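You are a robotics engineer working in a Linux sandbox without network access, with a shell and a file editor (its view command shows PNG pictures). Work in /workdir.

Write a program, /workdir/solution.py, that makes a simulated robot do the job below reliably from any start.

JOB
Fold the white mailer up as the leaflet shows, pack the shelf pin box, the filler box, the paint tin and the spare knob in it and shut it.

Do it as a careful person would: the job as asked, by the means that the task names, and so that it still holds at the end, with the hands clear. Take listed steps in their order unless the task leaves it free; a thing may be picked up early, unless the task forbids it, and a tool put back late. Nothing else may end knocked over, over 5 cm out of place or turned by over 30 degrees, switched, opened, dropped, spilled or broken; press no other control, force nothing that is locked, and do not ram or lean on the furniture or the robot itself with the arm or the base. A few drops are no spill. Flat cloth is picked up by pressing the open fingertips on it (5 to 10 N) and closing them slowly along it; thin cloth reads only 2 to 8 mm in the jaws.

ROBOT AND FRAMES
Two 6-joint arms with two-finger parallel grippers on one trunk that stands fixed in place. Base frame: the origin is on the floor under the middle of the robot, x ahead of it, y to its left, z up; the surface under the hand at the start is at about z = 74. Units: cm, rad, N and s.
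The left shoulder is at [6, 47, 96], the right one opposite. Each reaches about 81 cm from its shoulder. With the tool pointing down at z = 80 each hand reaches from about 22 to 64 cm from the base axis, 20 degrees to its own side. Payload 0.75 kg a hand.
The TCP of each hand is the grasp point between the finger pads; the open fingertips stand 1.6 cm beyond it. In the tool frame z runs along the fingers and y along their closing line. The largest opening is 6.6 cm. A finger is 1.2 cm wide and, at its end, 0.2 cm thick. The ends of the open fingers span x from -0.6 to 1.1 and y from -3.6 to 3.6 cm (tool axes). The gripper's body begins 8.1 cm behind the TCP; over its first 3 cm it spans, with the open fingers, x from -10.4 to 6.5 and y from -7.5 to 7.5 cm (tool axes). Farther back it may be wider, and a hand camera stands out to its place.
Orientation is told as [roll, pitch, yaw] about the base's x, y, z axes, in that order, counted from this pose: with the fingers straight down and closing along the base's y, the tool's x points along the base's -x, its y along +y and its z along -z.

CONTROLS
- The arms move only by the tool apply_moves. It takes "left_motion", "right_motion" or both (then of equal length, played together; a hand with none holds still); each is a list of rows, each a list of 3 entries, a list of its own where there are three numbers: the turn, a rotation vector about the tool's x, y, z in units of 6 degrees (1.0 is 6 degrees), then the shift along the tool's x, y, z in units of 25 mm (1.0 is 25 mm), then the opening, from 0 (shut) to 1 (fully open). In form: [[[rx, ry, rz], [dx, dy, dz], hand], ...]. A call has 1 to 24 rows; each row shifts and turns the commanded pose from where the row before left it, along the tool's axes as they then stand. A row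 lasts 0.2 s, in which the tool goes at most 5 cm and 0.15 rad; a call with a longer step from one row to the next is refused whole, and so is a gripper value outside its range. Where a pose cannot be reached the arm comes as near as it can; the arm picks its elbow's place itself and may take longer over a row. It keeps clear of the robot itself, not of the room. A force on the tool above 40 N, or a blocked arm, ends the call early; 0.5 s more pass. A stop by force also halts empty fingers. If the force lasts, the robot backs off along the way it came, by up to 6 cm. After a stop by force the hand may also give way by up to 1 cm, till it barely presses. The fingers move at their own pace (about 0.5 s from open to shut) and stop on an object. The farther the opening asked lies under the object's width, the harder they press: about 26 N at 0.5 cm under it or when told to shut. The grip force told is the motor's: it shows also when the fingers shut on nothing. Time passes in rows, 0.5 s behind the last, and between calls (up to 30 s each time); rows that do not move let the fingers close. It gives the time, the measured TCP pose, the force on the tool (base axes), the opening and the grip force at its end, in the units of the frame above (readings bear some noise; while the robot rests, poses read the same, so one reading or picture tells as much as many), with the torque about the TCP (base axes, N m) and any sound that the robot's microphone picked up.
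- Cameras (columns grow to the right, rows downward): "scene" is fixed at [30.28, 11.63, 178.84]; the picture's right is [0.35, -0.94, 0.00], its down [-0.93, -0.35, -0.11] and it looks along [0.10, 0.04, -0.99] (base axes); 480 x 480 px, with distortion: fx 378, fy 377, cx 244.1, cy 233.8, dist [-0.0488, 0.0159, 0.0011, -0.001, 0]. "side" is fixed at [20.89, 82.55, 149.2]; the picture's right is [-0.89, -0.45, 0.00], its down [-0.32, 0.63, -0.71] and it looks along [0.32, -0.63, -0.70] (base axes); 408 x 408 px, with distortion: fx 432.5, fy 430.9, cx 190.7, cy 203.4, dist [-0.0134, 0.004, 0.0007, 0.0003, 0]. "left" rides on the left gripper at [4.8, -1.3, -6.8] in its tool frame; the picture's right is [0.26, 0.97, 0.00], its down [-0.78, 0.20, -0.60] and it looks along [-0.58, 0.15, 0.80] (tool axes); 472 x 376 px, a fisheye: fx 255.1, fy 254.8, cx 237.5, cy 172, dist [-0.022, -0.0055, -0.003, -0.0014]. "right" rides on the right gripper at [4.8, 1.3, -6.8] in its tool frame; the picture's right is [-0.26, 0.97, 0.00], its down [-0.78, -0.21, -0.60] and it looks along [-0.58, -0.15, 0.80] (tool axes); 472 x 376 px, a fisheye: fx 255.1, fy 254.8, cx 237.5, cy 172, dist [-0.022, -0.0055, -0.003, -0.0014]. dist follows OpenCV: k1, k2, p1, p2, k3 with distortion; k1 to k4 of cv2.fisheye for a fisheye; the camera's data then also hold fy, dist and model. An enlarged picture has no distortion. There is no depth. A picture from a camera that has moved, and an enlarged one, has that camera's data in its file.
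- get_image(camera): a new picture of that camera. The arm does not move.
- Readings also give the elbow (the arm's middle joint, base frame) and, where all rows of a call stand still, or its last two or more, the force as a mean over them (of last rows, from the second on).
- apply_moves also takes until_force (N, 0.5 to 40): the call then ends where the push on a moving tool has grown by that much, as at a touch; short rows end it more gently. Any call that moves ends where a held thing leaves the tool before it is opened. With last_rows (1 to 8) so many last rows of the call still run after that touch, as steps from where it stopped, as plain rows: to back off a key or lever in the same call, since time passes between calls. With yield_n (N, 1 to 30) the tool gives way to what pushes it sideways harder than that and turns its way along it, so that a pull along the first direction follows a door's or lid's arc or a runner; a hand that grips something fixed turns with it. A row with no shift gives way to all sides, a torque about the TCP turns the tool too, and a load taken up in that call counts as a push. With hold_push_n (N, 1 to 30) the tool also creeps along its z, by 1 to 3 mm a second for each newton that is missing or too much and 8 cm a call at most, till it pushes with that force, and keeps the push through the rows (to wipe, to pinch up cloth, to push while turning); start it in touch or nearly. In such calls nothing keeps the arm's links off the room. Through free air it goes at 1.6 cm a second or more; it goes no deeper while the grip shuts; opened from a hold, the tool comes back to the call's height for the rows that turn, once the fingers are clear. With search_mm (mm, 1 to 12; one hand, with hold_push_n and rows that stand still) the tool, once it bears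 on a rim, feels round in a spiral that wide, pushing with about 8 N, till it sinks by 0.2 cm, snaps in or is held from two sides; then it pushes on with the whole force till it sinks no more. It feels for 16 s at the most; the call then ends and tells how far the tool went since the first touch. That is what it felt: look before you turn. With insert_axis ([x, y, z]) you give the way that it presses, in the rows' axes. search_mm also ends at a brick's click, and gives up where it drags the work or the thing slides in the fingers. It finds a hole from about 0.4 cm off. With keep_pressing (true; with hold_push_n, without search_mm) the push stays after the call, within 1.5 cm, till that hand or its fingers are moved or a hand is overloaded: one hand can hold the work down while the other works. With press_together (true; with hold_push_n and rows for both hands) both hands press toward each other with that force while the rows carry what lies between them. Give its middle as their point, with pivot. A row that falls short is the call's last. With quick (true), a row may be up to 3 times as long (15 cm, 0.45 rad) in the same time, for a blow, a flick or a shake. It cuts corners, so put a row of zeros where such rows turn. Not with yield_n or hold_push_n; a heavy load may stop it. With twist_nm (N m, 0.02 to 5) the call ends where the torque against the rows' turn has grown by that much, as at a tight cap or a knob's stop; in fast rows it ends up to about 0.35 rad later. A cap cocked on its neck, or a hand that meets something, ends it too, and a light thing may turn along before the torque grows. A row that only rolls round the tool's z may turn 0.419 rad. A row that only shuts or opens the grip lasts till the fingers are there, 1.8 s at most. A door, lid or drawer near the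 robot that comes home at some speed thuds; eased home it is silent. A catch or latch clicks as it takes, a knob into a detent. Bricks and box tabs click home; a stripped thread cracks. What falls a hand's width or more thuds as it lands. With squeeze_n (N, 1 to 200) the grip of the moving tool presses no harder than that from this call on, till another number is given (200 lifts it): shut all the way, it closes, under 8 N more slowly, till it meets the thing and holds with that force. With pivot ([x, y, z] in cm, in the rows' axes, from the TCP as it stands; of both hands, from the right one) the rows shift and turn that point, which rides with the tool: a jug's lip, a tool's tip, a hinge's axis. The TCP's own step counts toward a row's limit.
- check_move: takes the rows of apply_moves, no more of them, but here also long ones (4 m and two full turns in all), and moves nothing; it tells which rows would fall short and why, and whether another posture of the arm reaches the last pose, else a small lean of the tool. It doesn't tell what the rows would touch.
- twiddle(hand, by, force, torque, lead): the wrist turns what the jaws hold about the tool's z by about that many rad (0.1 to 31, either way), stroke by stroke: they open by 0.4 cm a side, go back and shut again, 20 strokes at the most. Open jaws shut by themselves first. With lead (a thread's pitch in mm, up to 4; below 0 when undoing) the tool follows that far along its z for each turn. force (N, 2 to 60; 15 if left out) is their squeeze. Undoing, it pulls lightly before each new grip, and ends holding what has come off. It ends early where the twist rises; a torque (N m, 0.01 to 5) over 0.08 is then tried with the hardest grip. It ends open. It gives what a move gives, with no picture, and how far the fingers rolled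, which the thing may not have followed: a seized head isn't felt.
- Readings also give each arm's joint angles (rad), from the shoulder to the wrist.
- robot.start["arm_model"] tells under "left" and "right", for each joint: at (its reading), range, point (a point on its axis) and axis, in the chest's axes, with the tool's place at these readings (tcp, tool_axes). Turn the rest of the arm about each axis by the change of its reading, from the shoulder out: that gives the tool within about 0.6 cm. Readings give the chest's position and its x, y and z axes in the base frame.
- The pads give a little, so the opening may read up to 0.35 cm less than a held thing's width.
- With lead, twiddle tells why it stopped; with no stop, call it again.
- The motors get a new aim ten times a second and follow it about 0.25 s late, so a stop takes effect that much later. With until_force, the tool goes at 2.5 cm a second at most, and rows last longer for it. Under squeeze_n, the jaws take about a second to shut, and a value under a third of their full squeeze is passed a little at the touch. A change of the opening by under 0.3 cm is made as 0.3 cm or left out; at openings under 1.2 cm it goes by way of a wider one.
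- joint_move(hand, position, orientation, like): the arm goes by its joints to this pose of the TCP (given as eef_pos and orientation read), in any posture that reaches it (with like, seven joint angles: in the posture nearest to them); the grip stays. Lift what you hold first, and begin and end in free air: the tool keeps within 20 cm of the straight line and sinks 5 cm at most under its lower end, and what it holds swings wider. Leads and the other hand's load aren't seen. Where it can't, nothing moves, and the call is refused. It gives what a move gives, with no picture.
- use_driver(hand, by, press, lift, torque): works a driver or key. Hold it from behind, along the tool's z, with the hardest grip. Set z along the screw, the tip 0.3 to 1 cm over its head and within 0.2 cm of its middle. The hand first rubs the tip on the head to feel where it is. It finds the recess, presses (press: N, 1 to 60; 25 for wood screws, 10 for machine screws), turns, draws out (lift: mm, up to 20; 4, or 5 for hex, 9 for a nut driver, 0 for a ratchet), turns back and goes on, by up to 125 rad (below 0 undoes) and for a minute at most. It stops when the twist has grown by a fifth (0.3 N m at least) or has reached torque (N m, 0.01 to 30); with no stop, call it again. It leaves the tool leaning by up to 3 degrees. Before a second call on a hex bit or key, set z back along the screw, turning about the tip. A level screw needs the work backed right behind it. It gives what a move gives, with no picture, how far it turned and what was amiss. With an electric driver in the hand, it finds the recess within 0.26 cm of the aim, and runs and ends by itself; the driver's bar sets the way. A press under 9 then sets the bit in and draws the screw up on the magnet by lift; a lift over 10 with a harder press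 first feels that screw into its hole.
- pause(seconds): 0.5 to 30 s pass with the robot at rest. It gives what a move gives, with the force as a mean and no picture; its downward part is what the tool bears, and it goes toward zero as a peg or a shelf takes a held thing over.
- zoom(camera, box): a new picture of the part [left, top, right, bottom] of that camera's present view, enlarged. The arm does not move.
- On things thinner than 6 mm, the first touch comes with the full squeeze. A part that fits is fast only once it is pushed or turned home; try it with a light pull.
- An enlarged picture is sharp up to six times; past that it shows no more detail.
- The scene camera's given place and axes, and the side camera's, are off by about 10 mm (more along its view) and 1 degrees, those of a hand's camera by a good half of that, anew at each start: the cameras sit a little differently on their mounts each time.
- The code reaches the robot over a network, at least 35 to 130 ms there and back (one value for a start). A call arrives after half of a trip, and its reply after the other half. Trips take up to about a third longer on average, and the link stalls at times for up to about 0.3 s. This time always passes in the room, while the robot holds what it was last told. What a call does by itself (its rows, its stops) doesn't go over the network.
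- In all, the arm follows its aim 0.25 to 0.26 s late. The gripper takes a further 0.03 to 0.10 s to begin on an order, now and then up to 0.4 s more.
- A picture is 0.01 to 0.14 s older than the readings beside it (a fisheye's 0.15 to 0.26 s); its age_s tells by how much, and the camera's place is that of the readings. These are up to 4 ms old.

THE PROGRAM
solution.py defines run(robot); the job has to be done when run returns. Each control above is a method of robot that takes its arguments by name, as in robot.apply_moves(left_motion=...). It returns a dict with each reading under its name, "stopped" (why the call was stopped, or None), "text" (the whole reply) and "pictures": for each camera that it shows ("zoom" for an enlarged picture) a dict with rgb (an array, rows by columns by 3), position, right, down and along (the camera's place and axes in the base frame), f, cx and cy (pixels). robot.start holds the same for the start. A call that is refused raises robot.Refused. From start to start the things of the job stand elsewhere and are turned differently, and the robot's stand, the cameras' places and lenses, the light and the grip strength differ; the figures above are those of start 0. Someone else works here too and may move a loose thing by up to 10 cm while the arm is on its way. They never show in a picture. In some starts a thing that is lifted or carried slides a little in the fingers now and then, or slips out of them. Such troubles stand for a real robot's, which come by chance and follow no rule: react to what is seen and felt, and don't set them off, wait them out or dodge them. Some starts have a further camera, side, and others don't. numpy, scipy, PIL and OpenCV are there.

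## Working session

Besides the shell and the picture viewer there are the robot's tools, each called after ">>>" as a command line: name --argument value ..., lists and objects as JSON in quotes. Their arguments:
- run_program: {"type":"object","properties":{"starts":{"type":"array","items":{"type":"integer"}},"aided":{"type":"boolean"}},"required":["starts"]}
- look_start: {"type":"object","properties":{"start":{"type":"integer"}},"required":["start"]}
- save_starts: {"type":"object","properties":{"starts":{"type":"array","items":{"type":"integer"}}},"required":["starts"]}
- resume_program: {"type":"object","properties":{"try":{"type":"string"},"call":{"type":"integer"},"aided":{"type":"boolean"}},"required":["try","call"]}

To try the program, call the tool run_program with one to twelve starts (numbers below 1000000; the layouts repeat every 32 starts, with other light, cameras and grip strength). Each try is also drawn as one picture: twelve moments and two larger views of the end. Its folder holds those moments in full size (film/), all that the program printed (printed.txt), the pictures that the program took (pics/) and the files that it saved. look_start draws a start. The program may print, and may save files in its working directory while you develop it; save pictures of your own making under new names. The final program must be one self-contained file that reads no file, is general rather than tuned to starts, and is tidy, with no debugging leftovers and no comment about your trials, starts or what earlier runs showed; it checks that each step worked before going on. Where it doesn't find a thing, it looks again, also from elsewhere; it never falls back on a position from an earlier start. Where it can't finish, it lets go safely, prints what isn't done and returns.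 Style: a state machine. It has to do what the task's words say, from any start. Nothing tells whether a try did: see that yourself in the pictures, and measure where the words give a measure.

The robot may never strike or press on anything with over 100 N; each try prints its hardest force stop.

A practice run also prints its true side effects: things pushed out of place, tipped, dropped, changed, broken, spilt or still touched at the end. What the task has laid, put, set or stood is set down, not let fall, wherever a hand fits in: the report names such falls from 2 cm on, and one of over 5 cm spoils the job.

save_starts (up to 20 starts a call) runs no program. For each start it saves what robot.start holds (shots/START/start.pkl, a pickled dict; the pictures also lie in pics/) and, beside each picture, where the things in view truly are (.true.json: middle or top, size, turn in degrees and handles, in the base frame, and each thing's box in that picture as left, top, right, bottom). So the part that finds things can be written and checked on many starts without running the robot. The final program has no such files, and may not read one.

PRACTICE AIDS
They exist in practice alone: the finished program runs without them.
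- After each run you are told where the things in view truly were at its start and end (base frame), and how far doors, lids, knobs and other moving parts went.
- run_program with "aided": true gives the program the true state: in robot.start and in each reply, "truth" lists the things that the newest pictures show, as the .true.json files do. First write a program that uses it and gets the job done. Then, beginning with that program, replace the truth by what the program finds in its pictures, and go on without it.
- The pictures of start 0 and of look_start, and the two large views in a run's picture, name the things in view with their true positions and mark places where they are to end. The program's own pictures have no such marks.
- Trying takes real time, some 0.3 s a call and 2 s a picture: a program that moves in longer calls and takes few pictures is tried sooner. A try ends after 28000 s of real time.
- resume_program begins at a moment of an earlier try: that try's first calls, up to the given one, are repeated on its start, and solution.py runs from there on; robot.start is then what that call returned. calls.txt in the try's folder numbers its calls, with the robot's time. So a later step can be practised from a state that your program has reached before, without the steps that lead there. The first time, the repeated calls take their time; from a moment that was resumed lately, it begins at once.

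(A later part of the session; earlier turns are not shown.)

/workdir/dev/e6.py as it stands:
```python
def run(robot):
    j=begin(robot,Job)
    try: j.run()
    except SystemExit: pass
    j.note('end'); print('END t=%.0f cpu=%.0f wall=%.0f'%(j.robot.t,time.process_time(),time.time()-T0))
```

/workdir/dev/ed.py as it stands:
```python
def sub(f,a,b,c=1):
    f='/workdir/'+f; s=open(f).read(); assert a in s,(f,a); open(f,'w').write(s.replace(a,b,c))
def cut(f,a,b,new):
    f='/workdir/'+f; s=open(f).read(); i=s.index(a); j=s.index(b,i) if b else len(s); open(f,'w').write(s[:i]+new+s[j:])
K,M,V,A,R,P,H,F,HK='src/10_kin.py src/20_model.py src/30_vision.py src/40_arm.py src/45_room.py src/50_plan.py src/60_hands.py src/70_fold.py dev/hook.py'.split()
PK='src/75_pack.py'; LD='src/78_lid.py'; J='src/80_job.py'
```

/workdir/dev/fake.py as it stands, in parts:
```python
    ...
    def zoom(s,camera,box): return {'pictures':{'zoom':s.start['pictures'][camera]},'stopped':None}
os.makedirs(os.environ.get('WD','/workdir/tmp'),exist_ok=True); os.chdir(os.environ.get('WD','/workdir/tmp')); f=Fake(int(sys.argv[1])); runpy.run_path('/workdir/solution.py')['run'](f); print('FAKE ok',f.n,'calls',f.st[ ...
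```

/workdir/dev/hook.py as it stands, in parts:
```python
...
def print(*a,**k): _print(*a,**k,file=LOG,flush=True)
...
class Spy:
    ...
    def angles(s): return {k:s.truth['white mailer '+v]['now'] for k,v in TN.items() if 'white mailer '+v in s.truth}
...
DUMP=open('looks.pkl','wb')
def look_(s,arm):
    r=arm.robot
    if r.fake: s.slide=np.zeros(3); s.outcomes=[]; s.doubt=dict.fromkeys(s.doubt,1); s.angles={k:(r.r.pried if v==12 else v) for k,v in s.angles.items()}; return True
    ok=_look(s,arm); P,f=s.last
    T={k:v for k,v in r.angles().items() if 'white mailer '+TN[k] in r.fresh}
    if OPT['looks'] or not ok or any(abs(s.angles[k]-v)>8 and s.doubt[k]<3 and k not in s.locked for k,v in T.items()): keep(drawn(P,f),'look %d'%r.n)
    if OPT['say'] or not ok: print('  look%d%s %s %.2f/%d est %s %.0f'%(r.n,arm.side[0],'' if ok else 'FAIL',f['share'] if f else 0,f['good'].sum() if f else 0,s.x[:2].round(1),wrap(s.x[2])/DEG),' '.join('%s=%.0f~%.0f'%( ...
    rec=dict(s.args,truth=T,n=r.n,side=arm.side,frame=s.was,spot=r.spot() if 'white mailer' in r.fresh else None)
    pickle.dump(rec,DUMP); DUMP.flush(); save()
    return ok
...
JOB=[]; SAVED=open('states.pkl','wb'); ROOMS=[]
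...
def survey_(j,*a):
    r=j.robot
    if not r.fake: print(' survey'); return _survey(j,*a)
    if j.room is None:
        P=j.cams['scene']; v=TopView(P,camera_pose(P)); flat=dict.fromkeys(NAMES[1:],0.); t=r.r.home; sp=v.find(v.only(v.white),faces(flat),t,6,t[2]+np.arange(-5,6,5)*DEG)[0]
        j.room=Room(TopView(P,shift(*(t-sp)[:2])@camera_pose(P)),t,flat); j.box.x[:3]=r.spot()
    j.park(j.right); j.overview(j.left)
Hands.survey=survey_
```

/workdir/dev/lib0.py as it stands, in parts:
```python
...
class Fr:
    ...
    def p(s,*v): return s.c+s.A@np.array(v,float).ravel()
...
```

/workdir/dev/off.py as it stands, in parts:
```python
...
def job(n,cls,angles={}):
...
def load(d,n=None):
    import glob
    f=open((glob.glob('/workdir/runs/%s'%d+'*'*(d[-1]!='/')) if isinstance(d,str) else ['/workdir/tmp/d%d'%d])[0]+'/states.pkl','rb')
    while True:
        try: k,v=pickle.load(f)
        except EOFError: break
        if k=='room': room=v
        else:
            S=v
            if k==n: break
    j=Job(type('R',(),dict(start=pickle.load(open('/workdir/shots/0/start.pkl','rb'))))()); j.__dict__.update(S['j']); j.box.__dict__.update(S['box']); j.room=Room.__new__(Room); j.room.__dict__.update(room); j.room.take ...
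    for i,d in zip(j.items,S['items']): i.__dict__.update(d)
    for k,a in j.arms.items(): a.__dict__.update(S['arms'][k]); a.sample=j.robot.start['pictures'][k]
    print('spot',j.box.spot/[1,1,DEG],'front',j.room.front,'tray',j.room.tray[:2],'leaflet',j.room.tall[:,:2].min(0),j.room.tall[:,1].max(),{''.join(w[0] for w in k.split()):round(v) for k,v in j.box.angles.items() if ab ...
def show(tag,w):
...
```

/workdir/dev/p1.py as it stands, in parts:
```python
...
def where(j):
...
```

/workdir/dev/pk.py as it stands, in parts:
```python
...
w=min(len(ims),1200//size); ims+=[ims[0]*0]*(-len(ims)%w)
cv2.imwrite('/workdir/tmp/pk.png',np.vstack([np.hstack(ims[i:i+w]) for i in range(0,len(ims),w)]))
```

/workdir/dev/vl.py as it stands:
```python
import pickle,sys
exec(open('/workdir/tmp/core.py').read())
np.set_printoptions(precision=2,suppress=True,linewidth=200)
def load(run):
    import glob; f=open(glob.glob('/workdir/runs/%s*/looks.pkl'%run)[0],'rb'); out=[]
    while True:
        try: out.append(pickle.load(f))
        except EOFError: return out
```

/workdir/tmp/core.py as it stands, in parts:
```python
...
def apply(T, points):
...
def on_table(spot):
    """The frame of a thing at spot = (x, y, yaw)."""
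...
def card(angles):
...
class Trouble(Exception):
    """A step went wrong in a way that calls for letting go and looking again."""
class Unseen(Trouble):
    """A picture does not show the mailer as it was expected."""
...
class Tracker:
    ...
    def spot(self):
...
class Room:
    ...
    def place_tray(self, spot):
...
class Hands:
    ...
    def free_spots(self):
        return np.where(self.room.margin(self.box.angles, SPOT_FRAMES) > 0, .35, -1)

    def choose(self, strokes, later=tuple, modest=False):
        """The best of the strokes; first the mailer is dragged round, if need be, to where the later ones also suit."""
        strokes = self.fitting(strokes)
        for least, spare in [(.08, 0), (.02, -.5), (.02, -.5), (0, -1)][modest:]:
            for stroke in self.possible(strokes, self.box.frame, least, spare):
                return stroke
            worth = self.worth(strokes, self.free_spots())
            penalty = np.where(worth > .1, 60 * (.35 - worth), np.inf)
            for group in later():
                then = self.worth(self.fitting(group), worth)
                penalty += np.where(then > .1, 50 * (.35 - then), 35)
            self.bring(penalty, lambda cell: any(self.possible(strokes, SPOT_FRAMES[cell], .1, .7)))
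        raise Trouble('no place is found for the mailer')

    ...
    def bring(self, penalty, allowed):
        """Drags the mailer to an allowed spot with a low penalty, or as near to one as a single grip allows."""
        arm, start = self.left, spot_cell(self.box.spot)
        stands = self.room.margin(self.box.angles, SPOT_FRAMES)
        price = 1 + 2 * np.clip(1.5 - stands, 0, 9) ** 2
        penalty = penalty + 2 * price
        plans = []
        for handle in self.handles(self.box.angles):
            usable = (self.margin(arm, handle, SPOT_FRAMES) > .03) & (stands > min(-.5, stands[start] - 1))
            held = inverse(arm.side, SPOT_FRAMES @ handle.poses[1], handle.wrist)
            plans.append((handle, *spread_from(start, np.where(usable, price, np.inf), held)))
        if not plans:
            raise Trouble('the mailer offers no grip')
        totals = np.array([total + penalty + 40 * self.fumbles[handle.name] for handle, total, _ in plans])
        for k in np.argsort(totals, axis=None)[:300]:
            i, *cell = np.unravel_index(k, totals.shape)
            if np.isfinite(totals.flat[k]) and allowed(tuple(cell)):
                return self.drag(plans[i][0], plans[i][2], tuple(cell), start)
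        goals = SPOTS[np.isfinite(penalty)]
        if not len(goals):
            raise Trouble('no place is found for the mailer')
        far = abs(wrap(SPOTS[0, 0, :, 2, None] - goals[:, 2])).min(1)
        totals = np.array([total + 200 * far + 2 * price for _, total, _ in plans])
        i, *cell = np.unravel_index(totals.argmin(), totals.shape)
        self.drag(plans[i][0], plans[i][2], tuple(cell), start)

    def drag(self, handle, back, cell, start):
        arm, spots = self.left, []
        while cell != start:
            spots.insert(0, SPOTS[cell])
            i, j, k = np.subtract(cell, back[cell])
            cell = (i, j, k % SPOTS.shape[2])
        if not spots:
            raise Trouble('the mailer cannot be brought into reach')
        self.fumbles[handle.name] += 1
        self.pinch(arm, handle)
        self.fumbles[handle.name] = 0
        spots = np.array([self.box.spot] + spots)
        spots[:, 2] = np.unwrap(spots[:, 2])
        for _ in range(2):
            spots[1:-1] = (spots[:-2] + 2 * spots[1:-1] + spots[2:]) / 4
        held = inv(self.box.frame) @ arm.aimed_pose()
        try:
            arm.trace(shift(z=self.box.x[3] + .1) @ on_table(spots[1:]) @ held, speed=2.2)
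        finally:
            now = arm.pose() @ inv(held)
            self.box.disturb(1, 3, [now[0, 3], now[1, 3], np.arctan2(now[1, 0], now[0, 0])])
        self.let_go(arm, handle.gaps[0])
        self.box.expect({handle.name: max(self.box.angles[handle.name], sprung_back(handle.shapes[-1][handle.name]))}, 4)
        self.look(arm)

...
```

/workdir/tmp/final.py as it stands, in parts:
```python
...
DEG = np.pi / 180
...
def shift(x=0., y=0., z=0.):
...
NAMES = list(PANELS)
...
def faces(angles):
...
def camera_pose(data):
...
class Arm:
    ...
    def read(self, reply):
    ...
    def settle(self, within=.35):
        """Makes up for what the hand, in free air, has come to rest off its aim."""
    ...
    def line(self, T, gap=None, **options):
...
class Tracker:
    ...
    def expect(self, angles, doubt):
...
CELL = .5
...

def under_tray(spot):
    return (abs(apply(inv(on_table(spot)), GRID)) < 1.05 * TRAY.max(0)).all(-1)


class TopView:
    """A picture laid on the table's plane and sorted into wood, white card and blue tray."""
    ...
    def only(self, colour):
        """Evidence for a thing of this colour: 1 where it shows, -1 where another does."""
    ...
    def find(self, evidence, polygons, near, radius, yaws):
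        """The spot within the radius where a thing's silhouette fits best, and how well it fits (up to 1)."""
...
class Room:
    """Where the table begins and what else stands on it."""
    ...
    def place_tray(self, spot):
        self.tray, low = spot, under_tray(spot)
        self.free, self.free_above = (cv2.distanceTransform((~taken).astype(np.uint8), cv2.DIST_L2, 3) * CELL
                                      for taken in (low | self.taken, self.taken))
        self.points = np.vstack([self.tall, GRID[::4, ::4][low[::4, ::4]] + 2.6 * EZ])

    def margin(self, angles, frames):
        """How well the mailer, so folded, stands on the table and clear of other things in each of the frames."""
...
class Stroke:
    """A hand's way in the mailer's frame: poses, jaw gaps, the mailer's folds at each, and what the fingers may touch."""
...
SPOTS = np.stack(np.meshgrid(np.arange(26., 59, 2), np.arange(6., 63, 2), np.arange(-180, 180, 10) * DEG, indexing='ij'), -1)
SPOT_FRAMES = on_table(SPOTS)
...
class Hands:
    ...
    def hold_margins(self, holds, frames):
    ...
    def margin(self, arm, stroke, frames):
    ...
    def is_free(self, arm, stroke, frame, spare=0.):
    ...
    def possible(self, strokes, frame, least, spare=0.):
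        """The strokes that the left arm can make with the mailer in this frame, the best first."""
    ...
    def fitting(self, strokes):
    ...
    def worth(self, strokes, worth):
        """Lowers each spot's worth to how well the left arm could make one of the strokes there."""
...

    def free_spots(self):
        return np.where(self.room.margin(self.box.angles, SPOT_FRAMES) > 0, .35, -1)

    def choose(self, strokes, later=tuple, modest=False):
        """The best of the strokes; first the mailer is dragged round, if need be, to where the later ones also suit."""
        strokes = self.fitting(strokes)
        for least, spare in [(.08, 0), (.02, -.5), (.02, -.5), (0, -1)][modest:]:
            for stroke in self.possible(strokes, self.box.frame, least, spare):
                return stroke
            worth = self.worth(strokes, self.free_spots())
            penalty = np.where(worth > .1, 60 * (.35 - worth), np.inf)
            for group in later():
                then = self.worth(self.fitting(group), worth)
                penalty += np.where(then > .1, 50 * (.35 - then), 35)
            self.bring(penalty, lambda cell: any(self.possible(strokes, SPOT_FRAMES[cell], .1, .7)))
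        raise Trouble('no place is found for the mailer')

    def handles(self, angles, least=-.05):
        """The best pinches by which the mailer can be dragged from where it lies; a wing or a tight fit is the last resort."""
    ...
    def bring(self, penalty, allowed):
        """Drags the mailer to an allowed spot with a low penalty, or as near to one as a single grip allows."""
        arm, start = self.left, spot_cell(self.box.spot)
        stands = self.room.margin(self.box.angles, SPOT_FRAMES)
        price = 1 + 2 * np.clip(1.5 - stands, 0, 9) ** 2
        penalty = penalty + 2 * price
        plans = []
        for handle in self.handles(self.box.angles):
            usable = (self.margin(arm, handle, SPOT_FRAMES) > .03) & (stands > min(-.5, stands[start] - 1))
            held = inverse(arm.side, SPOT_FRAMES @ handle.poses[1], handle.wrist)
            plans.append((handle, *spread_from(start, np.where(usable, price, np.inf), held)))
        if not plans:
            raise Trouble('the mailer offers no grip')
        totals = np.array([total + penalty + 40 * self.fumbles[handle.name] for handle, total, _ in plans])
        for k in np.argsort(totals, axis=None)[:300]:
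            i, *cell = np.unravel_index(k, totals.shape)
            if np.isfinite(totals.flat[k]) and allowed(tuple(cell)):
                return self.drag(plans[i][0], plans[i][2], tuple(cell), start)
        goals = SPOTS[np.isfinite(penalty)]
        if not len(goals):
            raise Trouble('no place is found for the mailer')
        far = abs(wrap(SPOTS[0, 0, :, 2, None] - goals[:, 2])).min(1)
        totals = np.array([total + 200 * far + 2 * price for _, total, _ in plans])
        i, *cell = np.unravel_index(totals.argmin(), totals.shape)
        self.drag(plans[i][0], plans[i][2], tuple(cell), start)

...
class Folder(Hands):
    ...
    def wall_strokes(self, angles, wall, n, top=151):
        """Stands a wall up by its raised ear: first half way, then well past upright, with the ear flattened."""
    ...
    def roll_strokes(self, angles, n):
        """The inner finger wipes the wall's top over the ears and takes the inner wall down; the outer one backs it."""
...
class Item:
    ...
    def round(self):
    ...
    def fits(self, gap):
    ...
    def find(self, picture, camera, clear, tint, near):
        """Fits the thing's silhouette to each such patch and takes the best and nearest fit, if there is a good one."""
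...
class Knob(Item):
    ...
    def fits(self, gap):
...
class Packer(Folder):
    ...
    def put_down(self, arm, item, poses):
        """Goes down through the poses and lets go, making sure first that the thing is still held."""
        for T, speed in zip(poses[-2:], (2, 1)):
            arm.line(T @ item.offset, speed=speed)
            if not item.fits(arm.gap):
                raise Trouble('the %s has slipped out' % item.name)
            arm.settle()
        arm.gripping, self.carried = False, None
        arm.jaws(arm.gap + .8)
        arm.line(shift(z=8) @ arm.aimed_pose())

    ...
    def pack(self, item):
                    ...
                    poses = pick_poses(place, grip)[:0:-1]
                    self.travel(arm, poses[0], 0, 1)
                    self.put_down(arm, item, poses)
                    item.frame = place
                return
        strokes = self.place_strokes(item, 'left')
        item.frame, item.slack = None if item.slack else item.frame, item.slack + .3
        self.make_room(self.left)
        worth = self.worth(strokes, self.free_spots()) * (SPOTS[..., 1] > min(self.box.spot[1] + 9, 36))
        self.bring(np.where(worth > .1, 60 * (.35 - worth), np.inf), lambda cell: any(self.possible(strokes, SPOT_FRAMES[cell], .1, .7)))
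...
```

View /workdir/runs/066_start36/film.png

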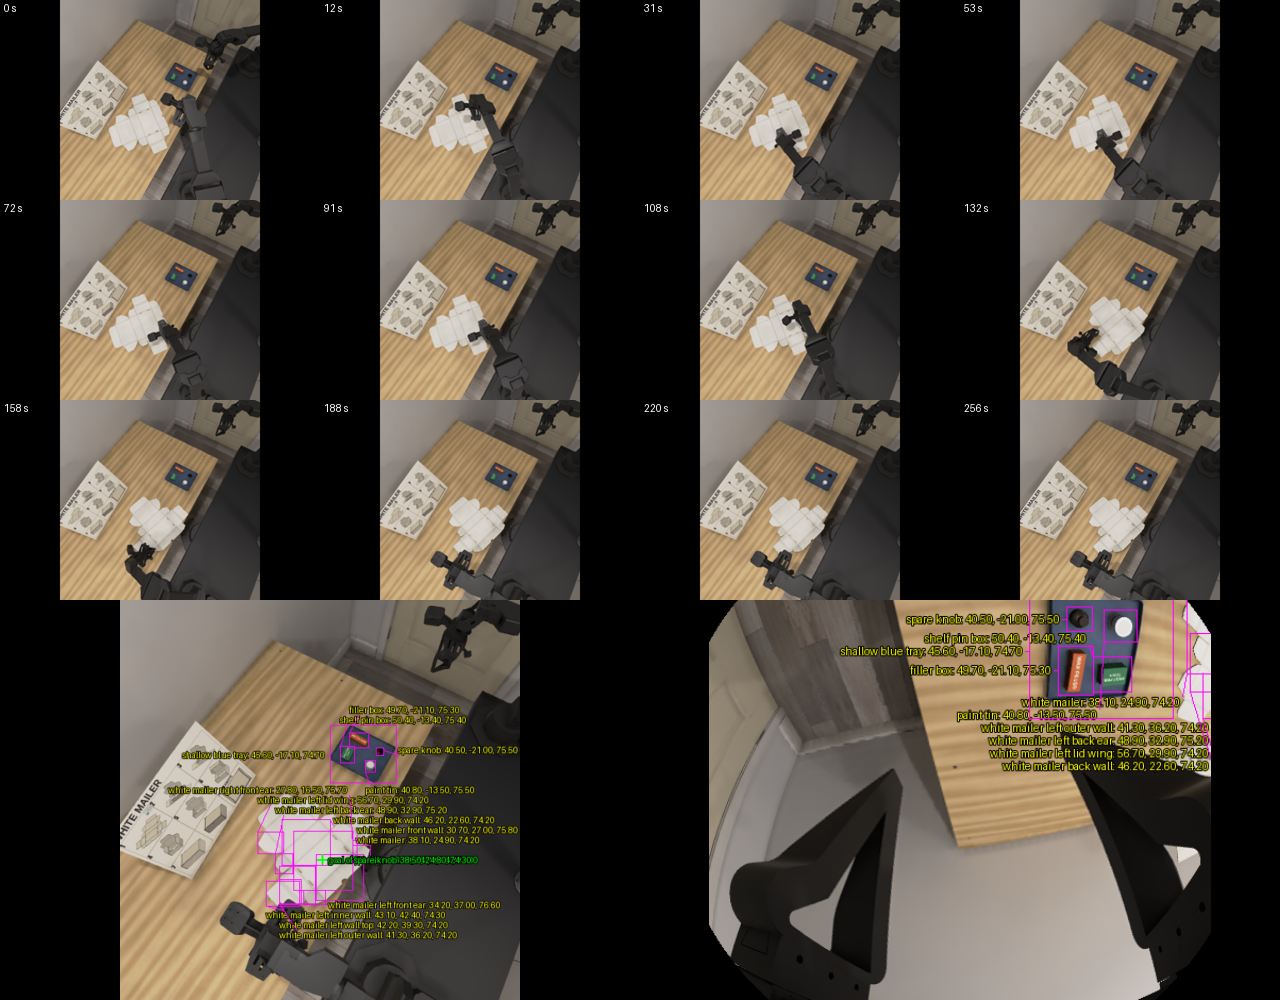

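```bash
cd /workdir; cat runs/066_start36/pics/010_scene.json | head -c 600; cat >> dev/off.py <<'E'
def pic(f):
    P=json.load(open(f+'.json')); P['rgb']=cv2.imread(f+'.png')[...,::-1].copy(); return P
def rebuilt(run,n,home,spot,angles,f='010_scene'):
    j=job(n,Job); P=pic('/workdir/runs/%s/pics/%s'%(run,f)); v=TopView(P,camera_pose(P)); flat=dict.fromkeys(NAMES[1:],0.); t=np.array(home)*[1,1,DEG]
    sp=v.find(v.only(v.white),faces(flat),t,6,t[2]+np.arange(-5,6,5)*DEG)[0]; j.room=Room(TopView(P,shift(*(t-sp)[:2])@camera_pose(P)),t,flat)
    j.box.x[:3]=np.array(spot)*[1,1,DEG]; j.box.expect(angles,1); print('front',j.room.front,'tray',j.room.tray[:2],'leaflet',j.room.tall[:,:2].min(0),j.room.tall[:,1].max()); return j
E
cat > dev/j6.py <<'E'
exec(open('/workdir/dev/off.py').read())
j=rebuilt('066_start36',4,(48.7,24.7,-35),(38.1,24.9,-106),{'front':34,'front ear L':27,'back ear L':26}); A=j.box.angles
S=j.fitting(j.wall_strokes(A,'front','L')); print([(round(float(j.margin(j.left,s,j.box.frame)),2),bool(j.is_free(j.left,s,j.box.frame))) for s in S])
fs=j.free_spots(); show('free',fs); w=j.worth(S,fs); show('worth',w); show('any',j.worth(S,fs*0+.35))
print([(h.name,h.wrist) for h in j.handles(A)])
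cs=np.argwhere(w>.1); print(sum(any(j.possible(S,SPOT_FRAMES[tuple(c)],.1,.7)) for c in cs[::5]),len(cs[::5]))
j.drag=lambda h,b,c,s:print('drag',h.name,SPOTS[c]/[1,1,DEG],SPOTS[s]/[1,1,DEG])
try: j.choose(j.wall_strokes(A,'front','L'))
except Trouble as e: print(e)
cv2.imwrite('/workdir/tmp/a.png',cv2.resize((j.room.free==0).astype(np.uint8)*255,None,fx=2,fy=2))
E
OMP_NUM_THREADS=1 python dev/j6.py
```

```text
{"position": [30.87, 36.56, 179.37], "right": [-0.8603, -0.5099, 0.0], "down": [-0.4811, 0.8118, -0.331], "along": [0.1688, -0.2848, -0.9436], "f": 374.8, "cx": 244.1, "cy": 233.8, "fy": 373.8, "dist": [-0.0488, 0.0159, 0.0011, -0.001, 0], "model": "radial", "age_s": 0.084}front 27.5 tray [ 45.5 -16.5] leaflet [72.  6.] 57.0
[(-1.0, True), (0.04, True), (-0.06, True), (-1.0, True)]
free 5356 -180:121 -170:125 -160:123 -150:131 -140:121 -130:130 -120:109 -110:91 -100:110 -90:136 -80:117 -70:107 -60:124 -50:143 -40:145 -30:172 -20:169 -10:170 0:171 10:180 20:183 30:196 40:206 50:185 60:172 70:161 80:168 90:168 100:169 110:170 120:180 130:175 140:156 150:139 160:117 170:116 [34.  6.] [58. 62.]
worth 78 -120:7 -110:27 40:7 50:9 60:13 70:13 80:2 [38. 16.] [52. 62.]
any 1138 -180:74 -170:78 -160:84 -150:93 -140:104 -130:99 -120:71 -110:28 -80:8 -70:4 -60:5 -50:4 -40:2 40:7 50:9 60:13 70:13 80:15 90:9 100:15 110:26 120:47 130:64 140:64 150:64 160:69 170:69 [26.  6.] [58. 62.]
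[('back ear L', 1), ('back ear L', 1), ('front ear L', 1), ('front ear L', -1), ('back ear L', -1)]
16 16
drag front ear L [  38.   24. -110.] [  38.   24. -110.]
```

```bash
cd /workdir; cat > tmp/e.py <<'E'
exec(open('/workdir/dev/ed.py').read())
sub(H,"(0, -1)][modest:]:","(0, -1)][modest or self.setbacks > 1:]:")
sub(H,"self.room.margin(self.box.angles, SPOT_FRAMES) > 0, .35, -1)","self.room.margin(self.box.angles, SPOT_FRAMES) > -.3 * self.setbacks, .35, -1)")
sub(H,'''        totals = np.array([total + 200 * far + 2 * price for _, total, _ in plans])
        i, *cell = np.unravel_index(totals.argmin(), totals.shape)
''','''        price = price + self.rng.uniform(0, 20 * self.setbacks, price.shape)
        price[start] = np.inf
        totals = np.array([total + 200 * far + 2 * price for _, total, _ in plans])
        if np.isinf(totals.min()):
            raise Trouble('the mailer cannot be brought into reach')
        i, *cell = np.unravel_index(totals.argmin(), totals.shape)
''')
sub(H,'''        if not spots:
            raise Trouble('the mailer cannot be brought into reach')
''','')
sub(H,"spots = np.array([self.box.spot] + spots)","spots = np.array([self.box.spot] + (spots or [SPOTS[start]]))")
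sub(HK,"    if r.fake: s.slide=np.zeros(3);","    if r.fake and FZ: fuzz(s,r)\n    if r.fake: s.slide=np.zeros(3);")
sub(HK,"def look_(s,arm):",'''FZ=np.random.default_rng(int(os.environ['FUZZ'])) if os.environ.get('FUZZ') else None
def fuzz(s,r):
    j=JOB[0]; s.x[:3]+=np.minimum(s.slide,[1,1,.1])*.6*FZ.normal(size=3); r.r.pried=FZ.uniform(20,30)
    for k,v in s.angles.items():
        if s.doubt[k]>8 and v!=12 and k not in s.locked and not(k=='lid' and v>80): s.angles[k]=v+FZ.normal()*2-6*(k in('front','back') and v==41)
    if FZ.random()<.012 and not j.holding and r.n>20 and traceback.extract_stack()[-3].name=='look':
        for _ in range(50):
            a=FZ.uniform(0,7); t=s.spot+np.r_[np.array([np.cos(a),np.sin(a)])*FZ.uniform(4,10),FZ.normal()*.2]
            if j.room.margin(s.angles,on_table(t))>-1: s.x[:3]=t; print('MOVED',t/[1,1,DEG]); LIMIT['troubles']+=1; raise Unseen('moved')
def look_(s,arm):''')
sub(HK,"j.box.x[:3]=r.spot()\n",'''j.box.x[:3]=r.spot()
        if FZ:
            j.room.front+=FZ.normal()*.7; j.room.place_tray(j.room.tray+FZ.normal(size=3)*[.5,.5,.03])
            for _ in range(200*(FZ.random()<.7)):
                t=FZ.uniform([34,19,-np.pi],[51,45,np.pi]); p=apply(on_table(t),card(flat))
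                if j.room.margin(flat,on_table(t))>0 and p[:,0].min()>j.room.front+1: j.box.x[:3]=t; break
            print('HOME',j.box.spot/[1,1,DEG])
''')
E
python tmp/e.py; cat > dev/fz.sh <<'E'
# usage: fz.sh FROM TO | fz.sh "list"
cd /workdir; export OMP_NUM_THREADS=1; cat src/[1-8]*.py > tmp/core.py; cat tmp/core.py dev/hook.py dev/e6.py > tmp/fuzzed.py
(if [ -n "$2" ]; then seq $1 $2; else echo $1 | tr ' ' '\n'; fi) | xargs -P2 -I{} sh -c 'SOL=/workdir/tmp/fuzzed.py FUZZ={} TROUBLES=${TR:-8} WD=/workdir/tmp/d{} python dev/fake.py $(({}%32)) > tmp/o{}.txt 2>&1; if grep -q "Giving\|Trouble.*: [^m]" tmp/d{}/log.txt || ! grep -q "FAKE ok" tmp/o{}.txt; then echo {} $(grep -v "FAKE limit\|FAKE ok" tmp/o{}.txt | tail -1 | cut -c1-150) drags $(grep -c "^drag" tmp/d{}/log.txt) $(grep -h "Troub\|Giving\|END" tmp/d{}/log.txt | grep -v moved | sed "s/Trouble while//; s/Not done.*//" | uniq -c | cut -c1-110); else rm -r tmp/d{} tmp/o{}.txt; fi'
echo done
E
sed -i "s#runpy.run_path('/workdir/solution.py')#runpy.run_path(os.environ.get('SOL','/workdir/solution.py'))#" dev/fake.py; time sh dev/fz.sh 100 133
```

```text
123 drags 8 1 closing the sides: no place is found for the mailer 1 at bring < choose < close_sides < step Trouble 1 closing the sides: no place is found for the mailer 1 at bring < choose < close_sides < step Trouble 1 closing the sides: no place is found for the mailer 1 at bring < choose < close_sides < step Trouble 1 closing the sides: no place is found for the mailer 1 at bring < choose < close_sides < step Trouble 1 closing the sides: no place is found for the mailer 1 at choose < close_sides < step Trouble 1 Giving up after too many tries (side L). 1 END t=300 cpu=18 wall=18
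done
real	7m10.045s
user	13m21.026s
sys	0m39.305s
```

```bash
cd /workdir; cat runs/066_start32/printed.txt; grep -vE " s (apply_moves|pause|get_image|joint_move)$" runs/066_start32/calls.txt | head; ls runs/066_start32/pics/*.png | sed 's/.*\///; s/.png//' | tr '\n' ' '
```

```text
Trouble while packing the things: stopped in row 2 (left hand): the force on the tool passed its limit at 44 N (the readings are from after the stop); the commanded pose is now the measured one
Trouble while packing the things: stopped in row 2 (left hand): the force on the tool passed its limit at 44 N (the readings are from after the stop); the commanded pose is now the measured one
Trouble while folding the lid's wings: the mailer is not where it was expected
Trouble while folding the lid's wings: the mailer is not where it was expected
The mailer is folded, packed and shut.
000_left 000_right 000_scene 000_side 004_left 009_right 010_scene 015_left 019_left 025_left 033_left 036_left 042_left 050_left 058_left 067_left 071_left 084_left 089_left 103_left 107_left 112_left 119_left 123_left 128_left 135_left 140_left 148_left 153_left 166_left 170_left 182_left 187_left 194_left 201_right 206_left 214_left 219_left 226_left 233_left 242_left 249_right 253_left 260_left 264_left 271_left 276_left 287_left 290_left 301_left 304_left 312_left 315_left 318_right 325_left 328_left 331_left 335_left 338_left 362_left 367_left 375_left 378_left 381_right 398_left 420_left 424_right 430_left 440_left 448_left 457_left 466_left 475_left 485_right 499_left 509_left 528_left 533_right 538_left 547_left 565_left 571_right 575_left 584_left 592_left 599_left 607_left 612_right 626_left 636_left 641_left 647_left 650_left 656_left 664_left 670_right 677_left 687_left 691_left 700_left 706_right 715_left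 721_left 727_left 734_left 738_left 750_left 753_left 756_left 760_left 776_left 
```

```bash
cd /workdir; grep -v "^STATE\|miss" tmp/d123/log.txt | tail -22 | cut -c1-150; cat > dev/j6.py <<'E'
exec(open('/workdir/dev/off.py').read())
j=load(123); A=j.box.angles
S=j.fitting(j.roll_strokes(A,'L')); j.setbacks=0
fs=j.free_spots(); show('free',fs); w=j.worth(S,fs); show('worth',w); w=j.worth(S,fs*0+.35); show('any',w)
m=j.room.margin(A,SPOT_FRAMES); k=np.argsort(-np.where(w>.1,m,-99),axis=None)[:8]
for c in zip(*np.unravel_index(k,m.shape)): print(SPOTS[c]/[1,1,DEG],m[c].round(1),w[c].round(2),any(j.possible(S,SPOT_FRAMES[c],.1,.7)))
E
OMP_NUM_THREADS=1 python dev/j6.py; cat > dev/pp.py <<'E'
# usage: pp.py RUN_S name name ... [size]
import sys,glob,cv2,numpy as np
a=sys.argv[2:]; size=int(a.pop()[1:]) if a[-1][0]=='s' else 300; ims=[]
for n in a:
    f=glob.glob('/workdir/runs/%s/pics/%03d_*.png'%(sys.argv[1].replace('_','_start'),int(n)))[0]; im=cv2.imread(f); im=cv2.resize(im,(size,size*376//472),interpolation=cv2.INTER_AREA); cv2.putText(im,f.split('/')[-1][:-4],(3,14),0,.5,(0,0,255),1); ims.append(im)
w=min(len(ims),1200//size); ims+=[ims[0]*0]*(-len(ims)%w)
cv2.imwrite('/workdir/tmp/pk.png',np.vstack([np.hstack(ims[i:i+w]) for i in range(0,len(ims),w)]))
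E
python dev/pp.py 066_32 420 424 430 440 448 457 466 475 485 499 509 528 533 538 547 565 571 575 584 592 599 607 612 626 636 641 647 650
```

```text
 stroke front {} w1 m0.19
 stroke front ear L {'feL': 88, 'F': 74} w1 m0.11
 stroke front {'oL': 23, 'F': 84} w1 m0.26
 stroke front {'oR': 23, 'F': 84} w1 m0.23
Trouble while closing the sides: no place is found for the mailer
   at bring < choose < close_sides < step Trouble
Trouble while closing the sides: no place is found for the mailer
   at bring < choose < close_sides < step Trouble
Trouble while closing the sides: no place is found for the mailer
   at bring < choose < close_sides < step Trouble
Trouble while closing the sides: no place is found for the mailer
   at bring < choose < close_sides < step Trouble
drag by front to [ 40.  32. -90.]
 stroke front {} w1 m0.67
drag by front to [ 40.  30. -90.]
 stroke front {} w1 m0.27
drag by front to [ 44.  34. -90.]
 stroke front {} w1 m0.26
Trouble while closing the sides: no place is found for the mailer
   at choose < close_sides < step Trouble
Giving up after too many tries (side L). Not done: closing the sides; packing the things; folding the lid's wings; folding the tuck flap; shutting the
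END t=300 cpu=18 wall=18
spot [ 43.56  33.69 -91.44] front 21.307615054756504 tray [37.82 -2.86] leaflet [57. 12.] 57.0 {'f': 84, 'b': 77, 'feR': 84, 'beR': 88, 'oR': 24, 'feL': 84, 'beL': 90, 'oL': 20}
free 4817 -180:53 -170:46 -160:85 -150:104 -140:146 -130:159 -120:211 -110:236 -100:231 -90:243 -80:208 -70:187 -60:149 -50:97 -40:63 -30:57 -20:38 -10:37 0:38 10:52 20:71 30:116 40:134 50:171 60:233 70:265 80:264 90:254 100:210 110:186 120:144 130:97 140:87 150:54 160:55 170:36 [28.  6.] [58. 62.]
worth 0 
any 201 -110:46 -100:74 -90:60 -80:20 -70:1 [34.  6.] [56. 24.]
[ 36.  22. -90.] -1.0 0.13 False
[ 34.  24. -90.] -1.0 0.11 True
[  56.    6. -100.] -1.5 0.11 False
[  54.    8. -100.] -1.5 0.13 False
[  52.   12. -110.] -1.5 0.15 False
[  52.   12. -100.] -1.5 0.1 False
[  54.    6. -100.] -1.5 0.17 False
[  52.   14. -110.] -1.5 0.14 False
```

View /workdir/tmp/pk.png

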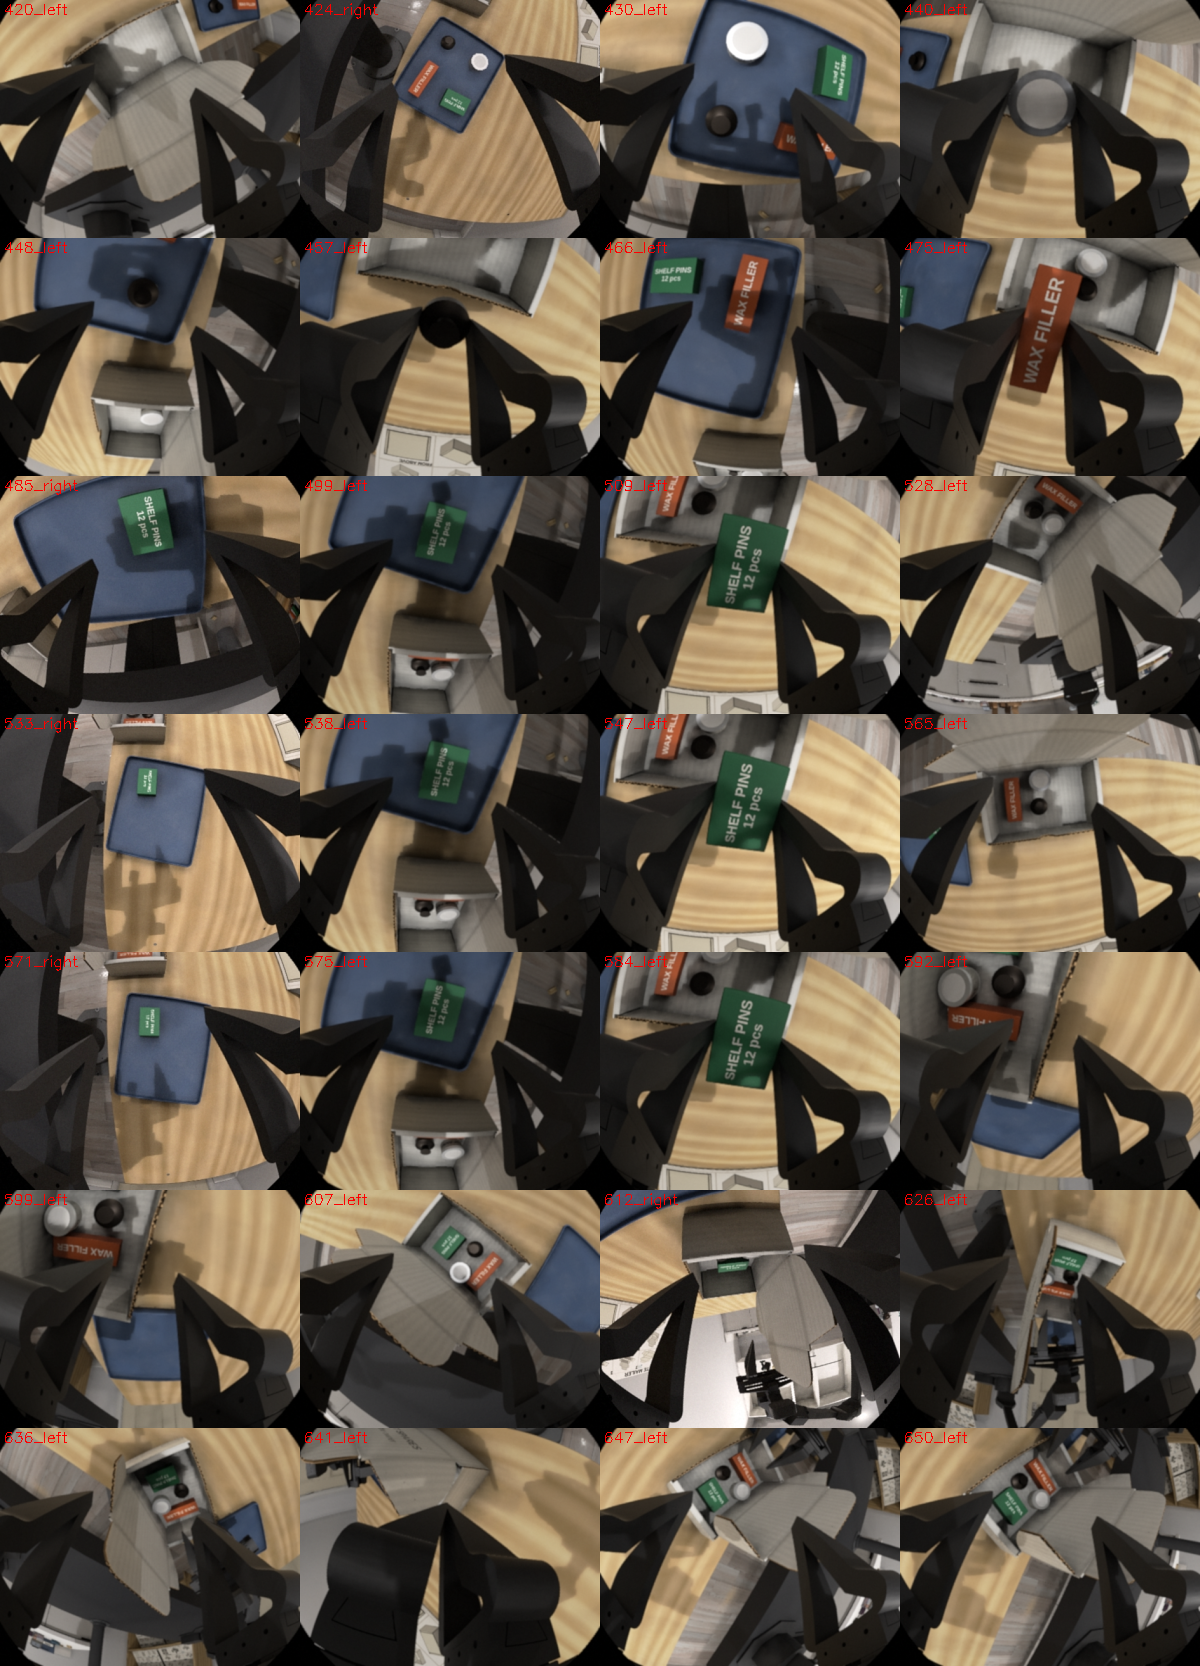

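```bash
cd /workdir; python - <<'E'
import glob,re
d='runs/066_start32'; calls=[l.split() for l in open(d+'/calls.txt') if re.match(r' *\d+ ',l)]
fs=[f for f in sorted(glob.glob(d+'/pics/*.png')) if '/000_' not in f]; g=[i for i,c in enumerate(calls) if c[3]=='get_image']
for f,i in zip(fs,g):
    if f.split('/')[-1][:3] in('475','509','547','584'): print(f[-12:],[(c[0],c[1],c[3][:5]) for c in calls[i:i+8]])
E
grep -h "put@" runs/06[3-5]_start*/log.txt | awk '{print $5}' | sort -n | uniq -c | tr '\n' ';'; echo; grep -h "taken@" runs/06[3-5]_start*/log.txt | awk '{print $5}' | sort -n | uniq -c | tr '\n' ';' | tr -s ' '
```

```text
475_left.png [('425', '854.8', 'get_i'), ('426', '856.8', 'apply'), ('427', '859.2', 'apply'), ('428', '860.2', 'apply'), ('429', '862.0', 'apply'), ('430', '863.8', 'apply'), ('431', '867.3', 'apply'), ('432', '872.3', 'apply')]
509_left.png [('457', '921.0', 'get_i'), ('458', '922.8', 'apply'), ('459', '925.0', 'apply'), ('460', '926.0', 'apply'), ('461', '927.7', 'pause'), ('462', '928.5', 'joint'), ('463', '930.0', 'apply'), ('464', '933.0', 'apply')]
547_left.png [('494', '982.3', 'get_i'), ('495', '984.0', 'apply'), ('496', '986.2', 'apply'), ('497', '987.3', 'apply'), ('498', '988.9', 'pause'), ('499', '989.8', 'joint'), ('500', '993.3', 'apply'), ('501', '995.0', 'apply')]
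584_left.png [('530', '1044.2', 'get_i'), ('531', '1045.7', 'apply'), ('532', '1048.0', 'apply'), ('533', '1049.1', 'apply'), ('534', '1050.5', 'apply'), ('535', '1052.1', 'apply'), ('536', '1056.2', 'apply'), ('537', '1057.4', 'pause')]
      2 -2;      5 -1;      9 -0;     20 0;     16 1;     34 2;     36 3;      8 4;      4 5;      2 6;      1 7;      1 9;      1 11;      1 12;      1 20;      1 32;
 17 1; 42 2; 43 3; 26 4; 5 5; 5 6; 1 7; 1 8; 1 9; 1 12; 1 15;
```

```bash
cd /workdir; cat > tmp/e.py <<'E'
exec(open('/workdir/dev/ed.py').read())
cut(H,"    def free_spots(self):","    def choose(",'''    def suitable(self, strokes):
        """Each free spot's worth for one of the strokes; where few suit, those close by other things count too."""
        margins = self.room.margin(self.box.angles, SPOT_FRAMES)
        for least in (0, -1.1, -2.1, -3.1)[min(self.setbacks, 3):]:
            worth = self.worth(strokes, np.where(margins > least, .35, -1))
            if (worth > .1).sum() > 5:
                break
        return worth

''')
sub(H,"worth = self.worth(strokes, self.free_spots())","worth = self.suitable(strokes)")
sub(PK,"worth = self.worth(strokes, self.free_spots()) *","worth = self.suitable(strokes) *")
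sub(H,"(stands > min(-.5, stands[start] - 1))","(stands > tightest)")
sub(H,'''        penalty = penalty + 2 * price
''','''        penalty = penalty + 2 * price
        tightest = min(stands[start] - 1, stands[np.isfinite(penalty)].min(initial=0) - .5)
''')
sub(R,'''        self.free, self.free_above = (cv2.distanceTransform((~taken).astype(np.uint8), cv2.DIST_L2, 3) * CELL
                                      for taken in (low | self.taken, self.taken))
''','''        self.free, self.free_above = (depth_in(~taken) - depth_in(taken) for taken in (low | self.taken, self.taken))
''')
sub(R,'''def under_tray(spot):''','''def depth_in(mask):
    return cv2.distanceTransform(mask.astype(np.uint8), cv2.DIST_L2, 3) * CELL


def under_tray(spot):''')
sub(PK,'''        for T, speed in zip(poses[-2:], (2, 1)):
            arm.line(T @ item.offset, speed=speed)
            if not item.fits(arm.gap):
                raise Trouble('the %s has slipped out' % item.name)
            arm.settle()
''','''        for T, speed in zip(poses[-2:], (2, 1)):
            bore = arm.force[2]
            arm.line(T @ item.offset, speed=speed)
            if not item.fits(arm.gap):
                raise Trouble('the %s has slipped out' % item.name)
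            if arm.force[2] < max(bore, 0) + 10:
                arm.settle()
''')
sub(HK,"j.room.taken=j.room.free_above==0","j.room.taken=j.room.free_above<=0")
sub('dev/off.py',"j.room.taken=j.room.free_above==0","j.room.taken=j.room.free_above<=0")
E
python tmp/e.py; sh dev/fz.sh "123 155"; (sh dev/fz.sh 134 260 > tmp/fz1.txt 2>&1 &) ; ls runs/066_start37/pics/*.png | sed 's/.*\///; s/.png//' | sed -n 50,85p | tr '\n' ' '; echo;  ls runs/066_start39/pics/*.png | sed 's/.*\///; s/.png//' | sed -n 50,90p | tr '\n' ' '
```

```text
123 drags 22 1 closing the sides: no place is found for the mailer 1 at choose < close_sides < step Trouble 1 closing the sides: no place is found for the mailer 1 at choose < close_sides < step Trouble 1 closing the sides: no place is found for the mailer 1 at choose < close_sides < step Trouble 1 closing the sides: no place is found for the mailer 1 at choose < close_sides < step Trouble 1 closing the sides: no place is found for the mailer 1 at choose < close_sides < step Trouble 1 Giving up after too many tries (side L). 1 END t=385 cpu=30 wall=29
done
296_left 307_left 312_left 319_left 323_left 326_right 333_left 336_left 339_left 342_left 367_left 370_left 379_left 382_left 385_right 397_left 424_left 428_right 433_left 442_left 450_left 458_left 467_left 475_left 479_left 489_left 498_right 514_left 523_left 529_right 534_left 543_left 553_left 561_left 566_right 574_left 
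301_left 304_left 315_left 319_left 327_left 330_left 333_right 339_left 342_left 345_left 349_left 372_left 376_left 385_left 388_left 391_right 407_left 426_left 431_right 434_right 437_right 440_right 443_right 446_right 462_left 470_left 480_right 495_left 508_left 513_right 517_left 527_left 535_right 551_left 560_left 569_right 585_left 594_left 606_right 621_left 631_left 
```

```bash
cd /workdir; grep "^drag\|Trouble w" tmp/d123/log.txt | tail -20 | cut -c1-150; cat > dev/j6.py <<'E'
exec(open('/workdir/dev/off.py').read())
j=load(123); A=j.box.angles
S=j.fitting(j.roll_strokes(A,'L')); j.setbacks=3
w=j.suitable(S); show('worth',w)
m=j.room.margin(A,SPOT_FRAMES); k=np.argsort(-np.where(w>.1,m,-99),axis=None)[:30]
for c in zip(*np.unravel_index(k,m.shape)): print(SPOTS[c]/[1,1,DEG],m[c].round(1),w[c].round(2),[any(j.possible(S,SPOT_FRAMES[c],.1,sp)) for sp in(.7,0,-.5)],j.hold_margins(S[0].holds,SPOT_FRAMES[c])[1].round(2))
print(j.hold_margins(S[0].holds,SPOT_FRAMES[2:12,5:15,9])[1].max(-1).round(2)); print(SPOTS[2:12,0,0,0],SPOTS[0,5:15,0,1])
print(np.max([j.margin(j.left,Stroke(s.poses,0,{},wrist=s.wrist),SPOT_FRAMES[2:12,5:15,9]) for s in S],0).round(2))
E
OMP_NUM_THREADS=1 python dev/j6.py;  python dev/pp.py 066_39 431 434 437 440 443 446 462 470 480 495 508 513 517 527 535 551 560 569 585 594; cp tmp/pk.png tmp/a.png; python dev/pp.py 066_37 498 514 523 529 534 543 s400
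```

```text
drag by front to [  36.   30. -110.]
drag by front to [  34.   30. -110.]
Trouble while closing the sides: no place is found for the mailer
drag by front to [  32.   26. -110.]
drag by front to [  40.   32. -110.]
drag by front to [  42.   32. -110.]
drag by front to [  44.   30. -110.]
Trouble while closing the sides: no place is found for the mailer
drag by front to [ 42.  28. -90.]
drag by front to [ 46.  28. -90.]
drag by front to [  48.   32. -110.]
Trouble while closing the sides: no place is found for the mailer
drag by front to [  44.   34. -110.]
drag by front to [  44.   36. -100.]
drag by front to [ 42.  34. -90.]
Trouble while closing the sides: no place is found for the mailer
drag by front to [  34.   36. -110.]
drag by front to [  36.   34. -110.]
drag by front to [ 36.  34. -90.]
Trouble while closing the sides: no place is found for the mailer
spot [ 36.54  34.09 -87.79] front 21.307615054756504 tray [37.82 -2.86] leaflet [57. 12.] 57.0 {'f': 84, 'b': 77, 'feR': 84, 'beR': 88, 'oR': 24, 'feL': 84, 'beL': 90, 'oL': 20}
worth 8 -110:3 -100:2 -90:3 [34. 20.] [44. 24.]
[ 34.  24. -90.] -1.0 0.11 [True, True, True] [0.11 0.09]
[ 36.  22. -90.] -1.0 0.13 [False, True, True] [0.13 0.11]
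[  42.   22. -110.] -2.0 0.12 [False, False, True] [0.05 0.12]
[  38.   22. -100.] -2.2 0.12 [False, True, True] [0.16 0.14]
[  40.   22. -100.] -2.5 0.12 [False, True, True] [0.12 0.11]
[  44.   20. -110.] -2.9 0.13 [False, False, True] [0.1  0.13]
[  42.   20. -110.] -2.9 0.13 [False, False, True] [0.11 0.13]
[ 34.  22. -90.] -2.9 0.12 [False, True, True] [0.16 0.14]
[  58.   62. -100.] 0.1 -0.35 [False, False, False] [-0.35 -0.35]
[ 58.  62. -90.] -0.8 -0.35 [False, False, False] [-0.35 -0.35]
[ 58.  62. -80.] -2.7 -0.35 [False, False, False] [-0.35 -0.35]
[ 58.  62. -70.] -5.0 -1.0 [False, False, False] [-0.35 -0.35]
[ 58.  62. -60.] -7.0 -1.0 [False, False, False] [-0.35 -0.35]
[ 58.  62. -50.] -8.1 -1.0 [False, False, False] [-0.35 -0.35]
[ 58.  62. -40.] -7.6 -1.0 [False, False, False] [-0.35 -0.35]
[ 58.  62. -30.] -8.1 -1.0 [False, False, False] [-0.35 -0.35]
[  58.   62. -180.] -2.9 -0.35 [False, False, False] [-0.35 -0.35]
[  58.   62. -170.] -2.0 -0.35 [False, False, False] [-0.35 -0.35]
[  58.   62. -160.] -0.1 -0.35 [False, False, False] [-0.35 -0.35]
[  58.   62. -150.] 0.6 -0.35 [False, False, False] [-0.35 -0.35]
[  58.   62. -140.] 1.2 -0.35 [False, False, False] [-0.35 -0.35]
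[  58.   62. -130.] 1.9 -0.35 [False, False, False] [-0.35 -0.35]
[  58.   62. -120.] 1.5 -0.35 [False, False, False] [-0.35 -0.35]
[  58.   62. -110.] 0.6 -0.35 [False, False, False] [-0.35 -0.35]
[ 58.  60. 100.] -3.1 -1.0 [False, False, False] [-0.35 -0.41]
[ 58.  60. 110.] -5.7 -1.0 [False, False, False] [-0.35 -0.35]
[ 58.  60. 120.] -7.9 -1.0 [False, False, False] [-0.35 -0.35]
[ 58.  60. 130.] -9.3 -1.0 [False, False, False] [-0.35 -0.35]
[ 58.  60. 140.] -8.7 -1.0 [False, False, False] [-0.35 -0.35]
[ 58.  60. 150.] -9.1 -1.0 [False, False, False] [-0.35 -0.35]
[[ 0.15  0.15  0.15  0.15  0.15  0.12  0.05 -0.04 -0.15 -0.35]
 [ 0.25  0.25  0.24  0.2   0.14  0.08  0.01 -0.09 -0.23 -0.35]
 [ 0.3   0.26  0.21  0.16  0.11  0.04 -0.04 -0.15 -0.35 -0.35]
 [ 0.27  0.23  0.18  0.13  0.07 -0.   -0.1  -0.25 -0.35 -0.35]
 [ 0.24  0.19  0.14  0.09  0.02 -0.06 -0.17 -0.35 -0.35 -0.35]
 [ 0.2   0.15  0.1   0.04 -0.03 -0.13 -0.35 -0.35 -0.35 -0.35]
 [ 0.16  0.11  0.06 -0.01 -0.1  -0.25 -0.35 -0.35 -0.35 -0.35]
 [ 0.11  0.06 -0.   -0.09 -0.21 -0.35 -0.35 -0.35 -0.35 -0.35]
 [ 0.06  0.   -0.08 -0.19 -0.35 -0.35 -0.35 -0.35 -0.35 -0.35]
 [-0.   -0.07 -0.18 -0.35 -0.35 -0.35 -0.35 -0.35 -0.35 -0.35]]
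[30. 32. 34. 36. 38. 40. 42. 44. 46. 48.] [16. 18. 20. 22. 24. 26. 28. 30. 32. 34.]
[[-0.08 -0.08 -0.08 -0.08 -0.08 -0.08 -0.08 -0.08 -0.08 -0.08]
 [ 0.02  0.02  0.02  0.02  0.02  0.02  0.02  0.   -0.03 -0.06]
 [ 0.12  0.12  0.12  0.12  0.11  0.07  0.04  0.01 -0.02 -0.04]
 [ 0.21  0.21  0.18  0.15  0.12  0.09  0.06  0.03  0.   -0.02]
 [ 0.24  0.23  0.2   0.16  0.13  0.1   0.08  0.05  0.03  0.01]
 [ 0.26  0.25  0.21  0.18  0.15  0.13  0.1   0.08  0.06  0.04]
 [ 0.29  0.26  0.23  0.2   0.18  0.15  0.13  0.1   0.09  0.07]
 [ 0.32  0.29  0.26  0.23  0.2   0.18  0.15  0.13  0.12  0.1 ]
 [ 0.34  0.31  0.28  0.26  0.23  0.21  0.18  0.17  0.15  0.14]
 [ 0.37  0.34  0.31  0.29  0.26  0.24  0.22  0.2   0.19  0.17]]
```

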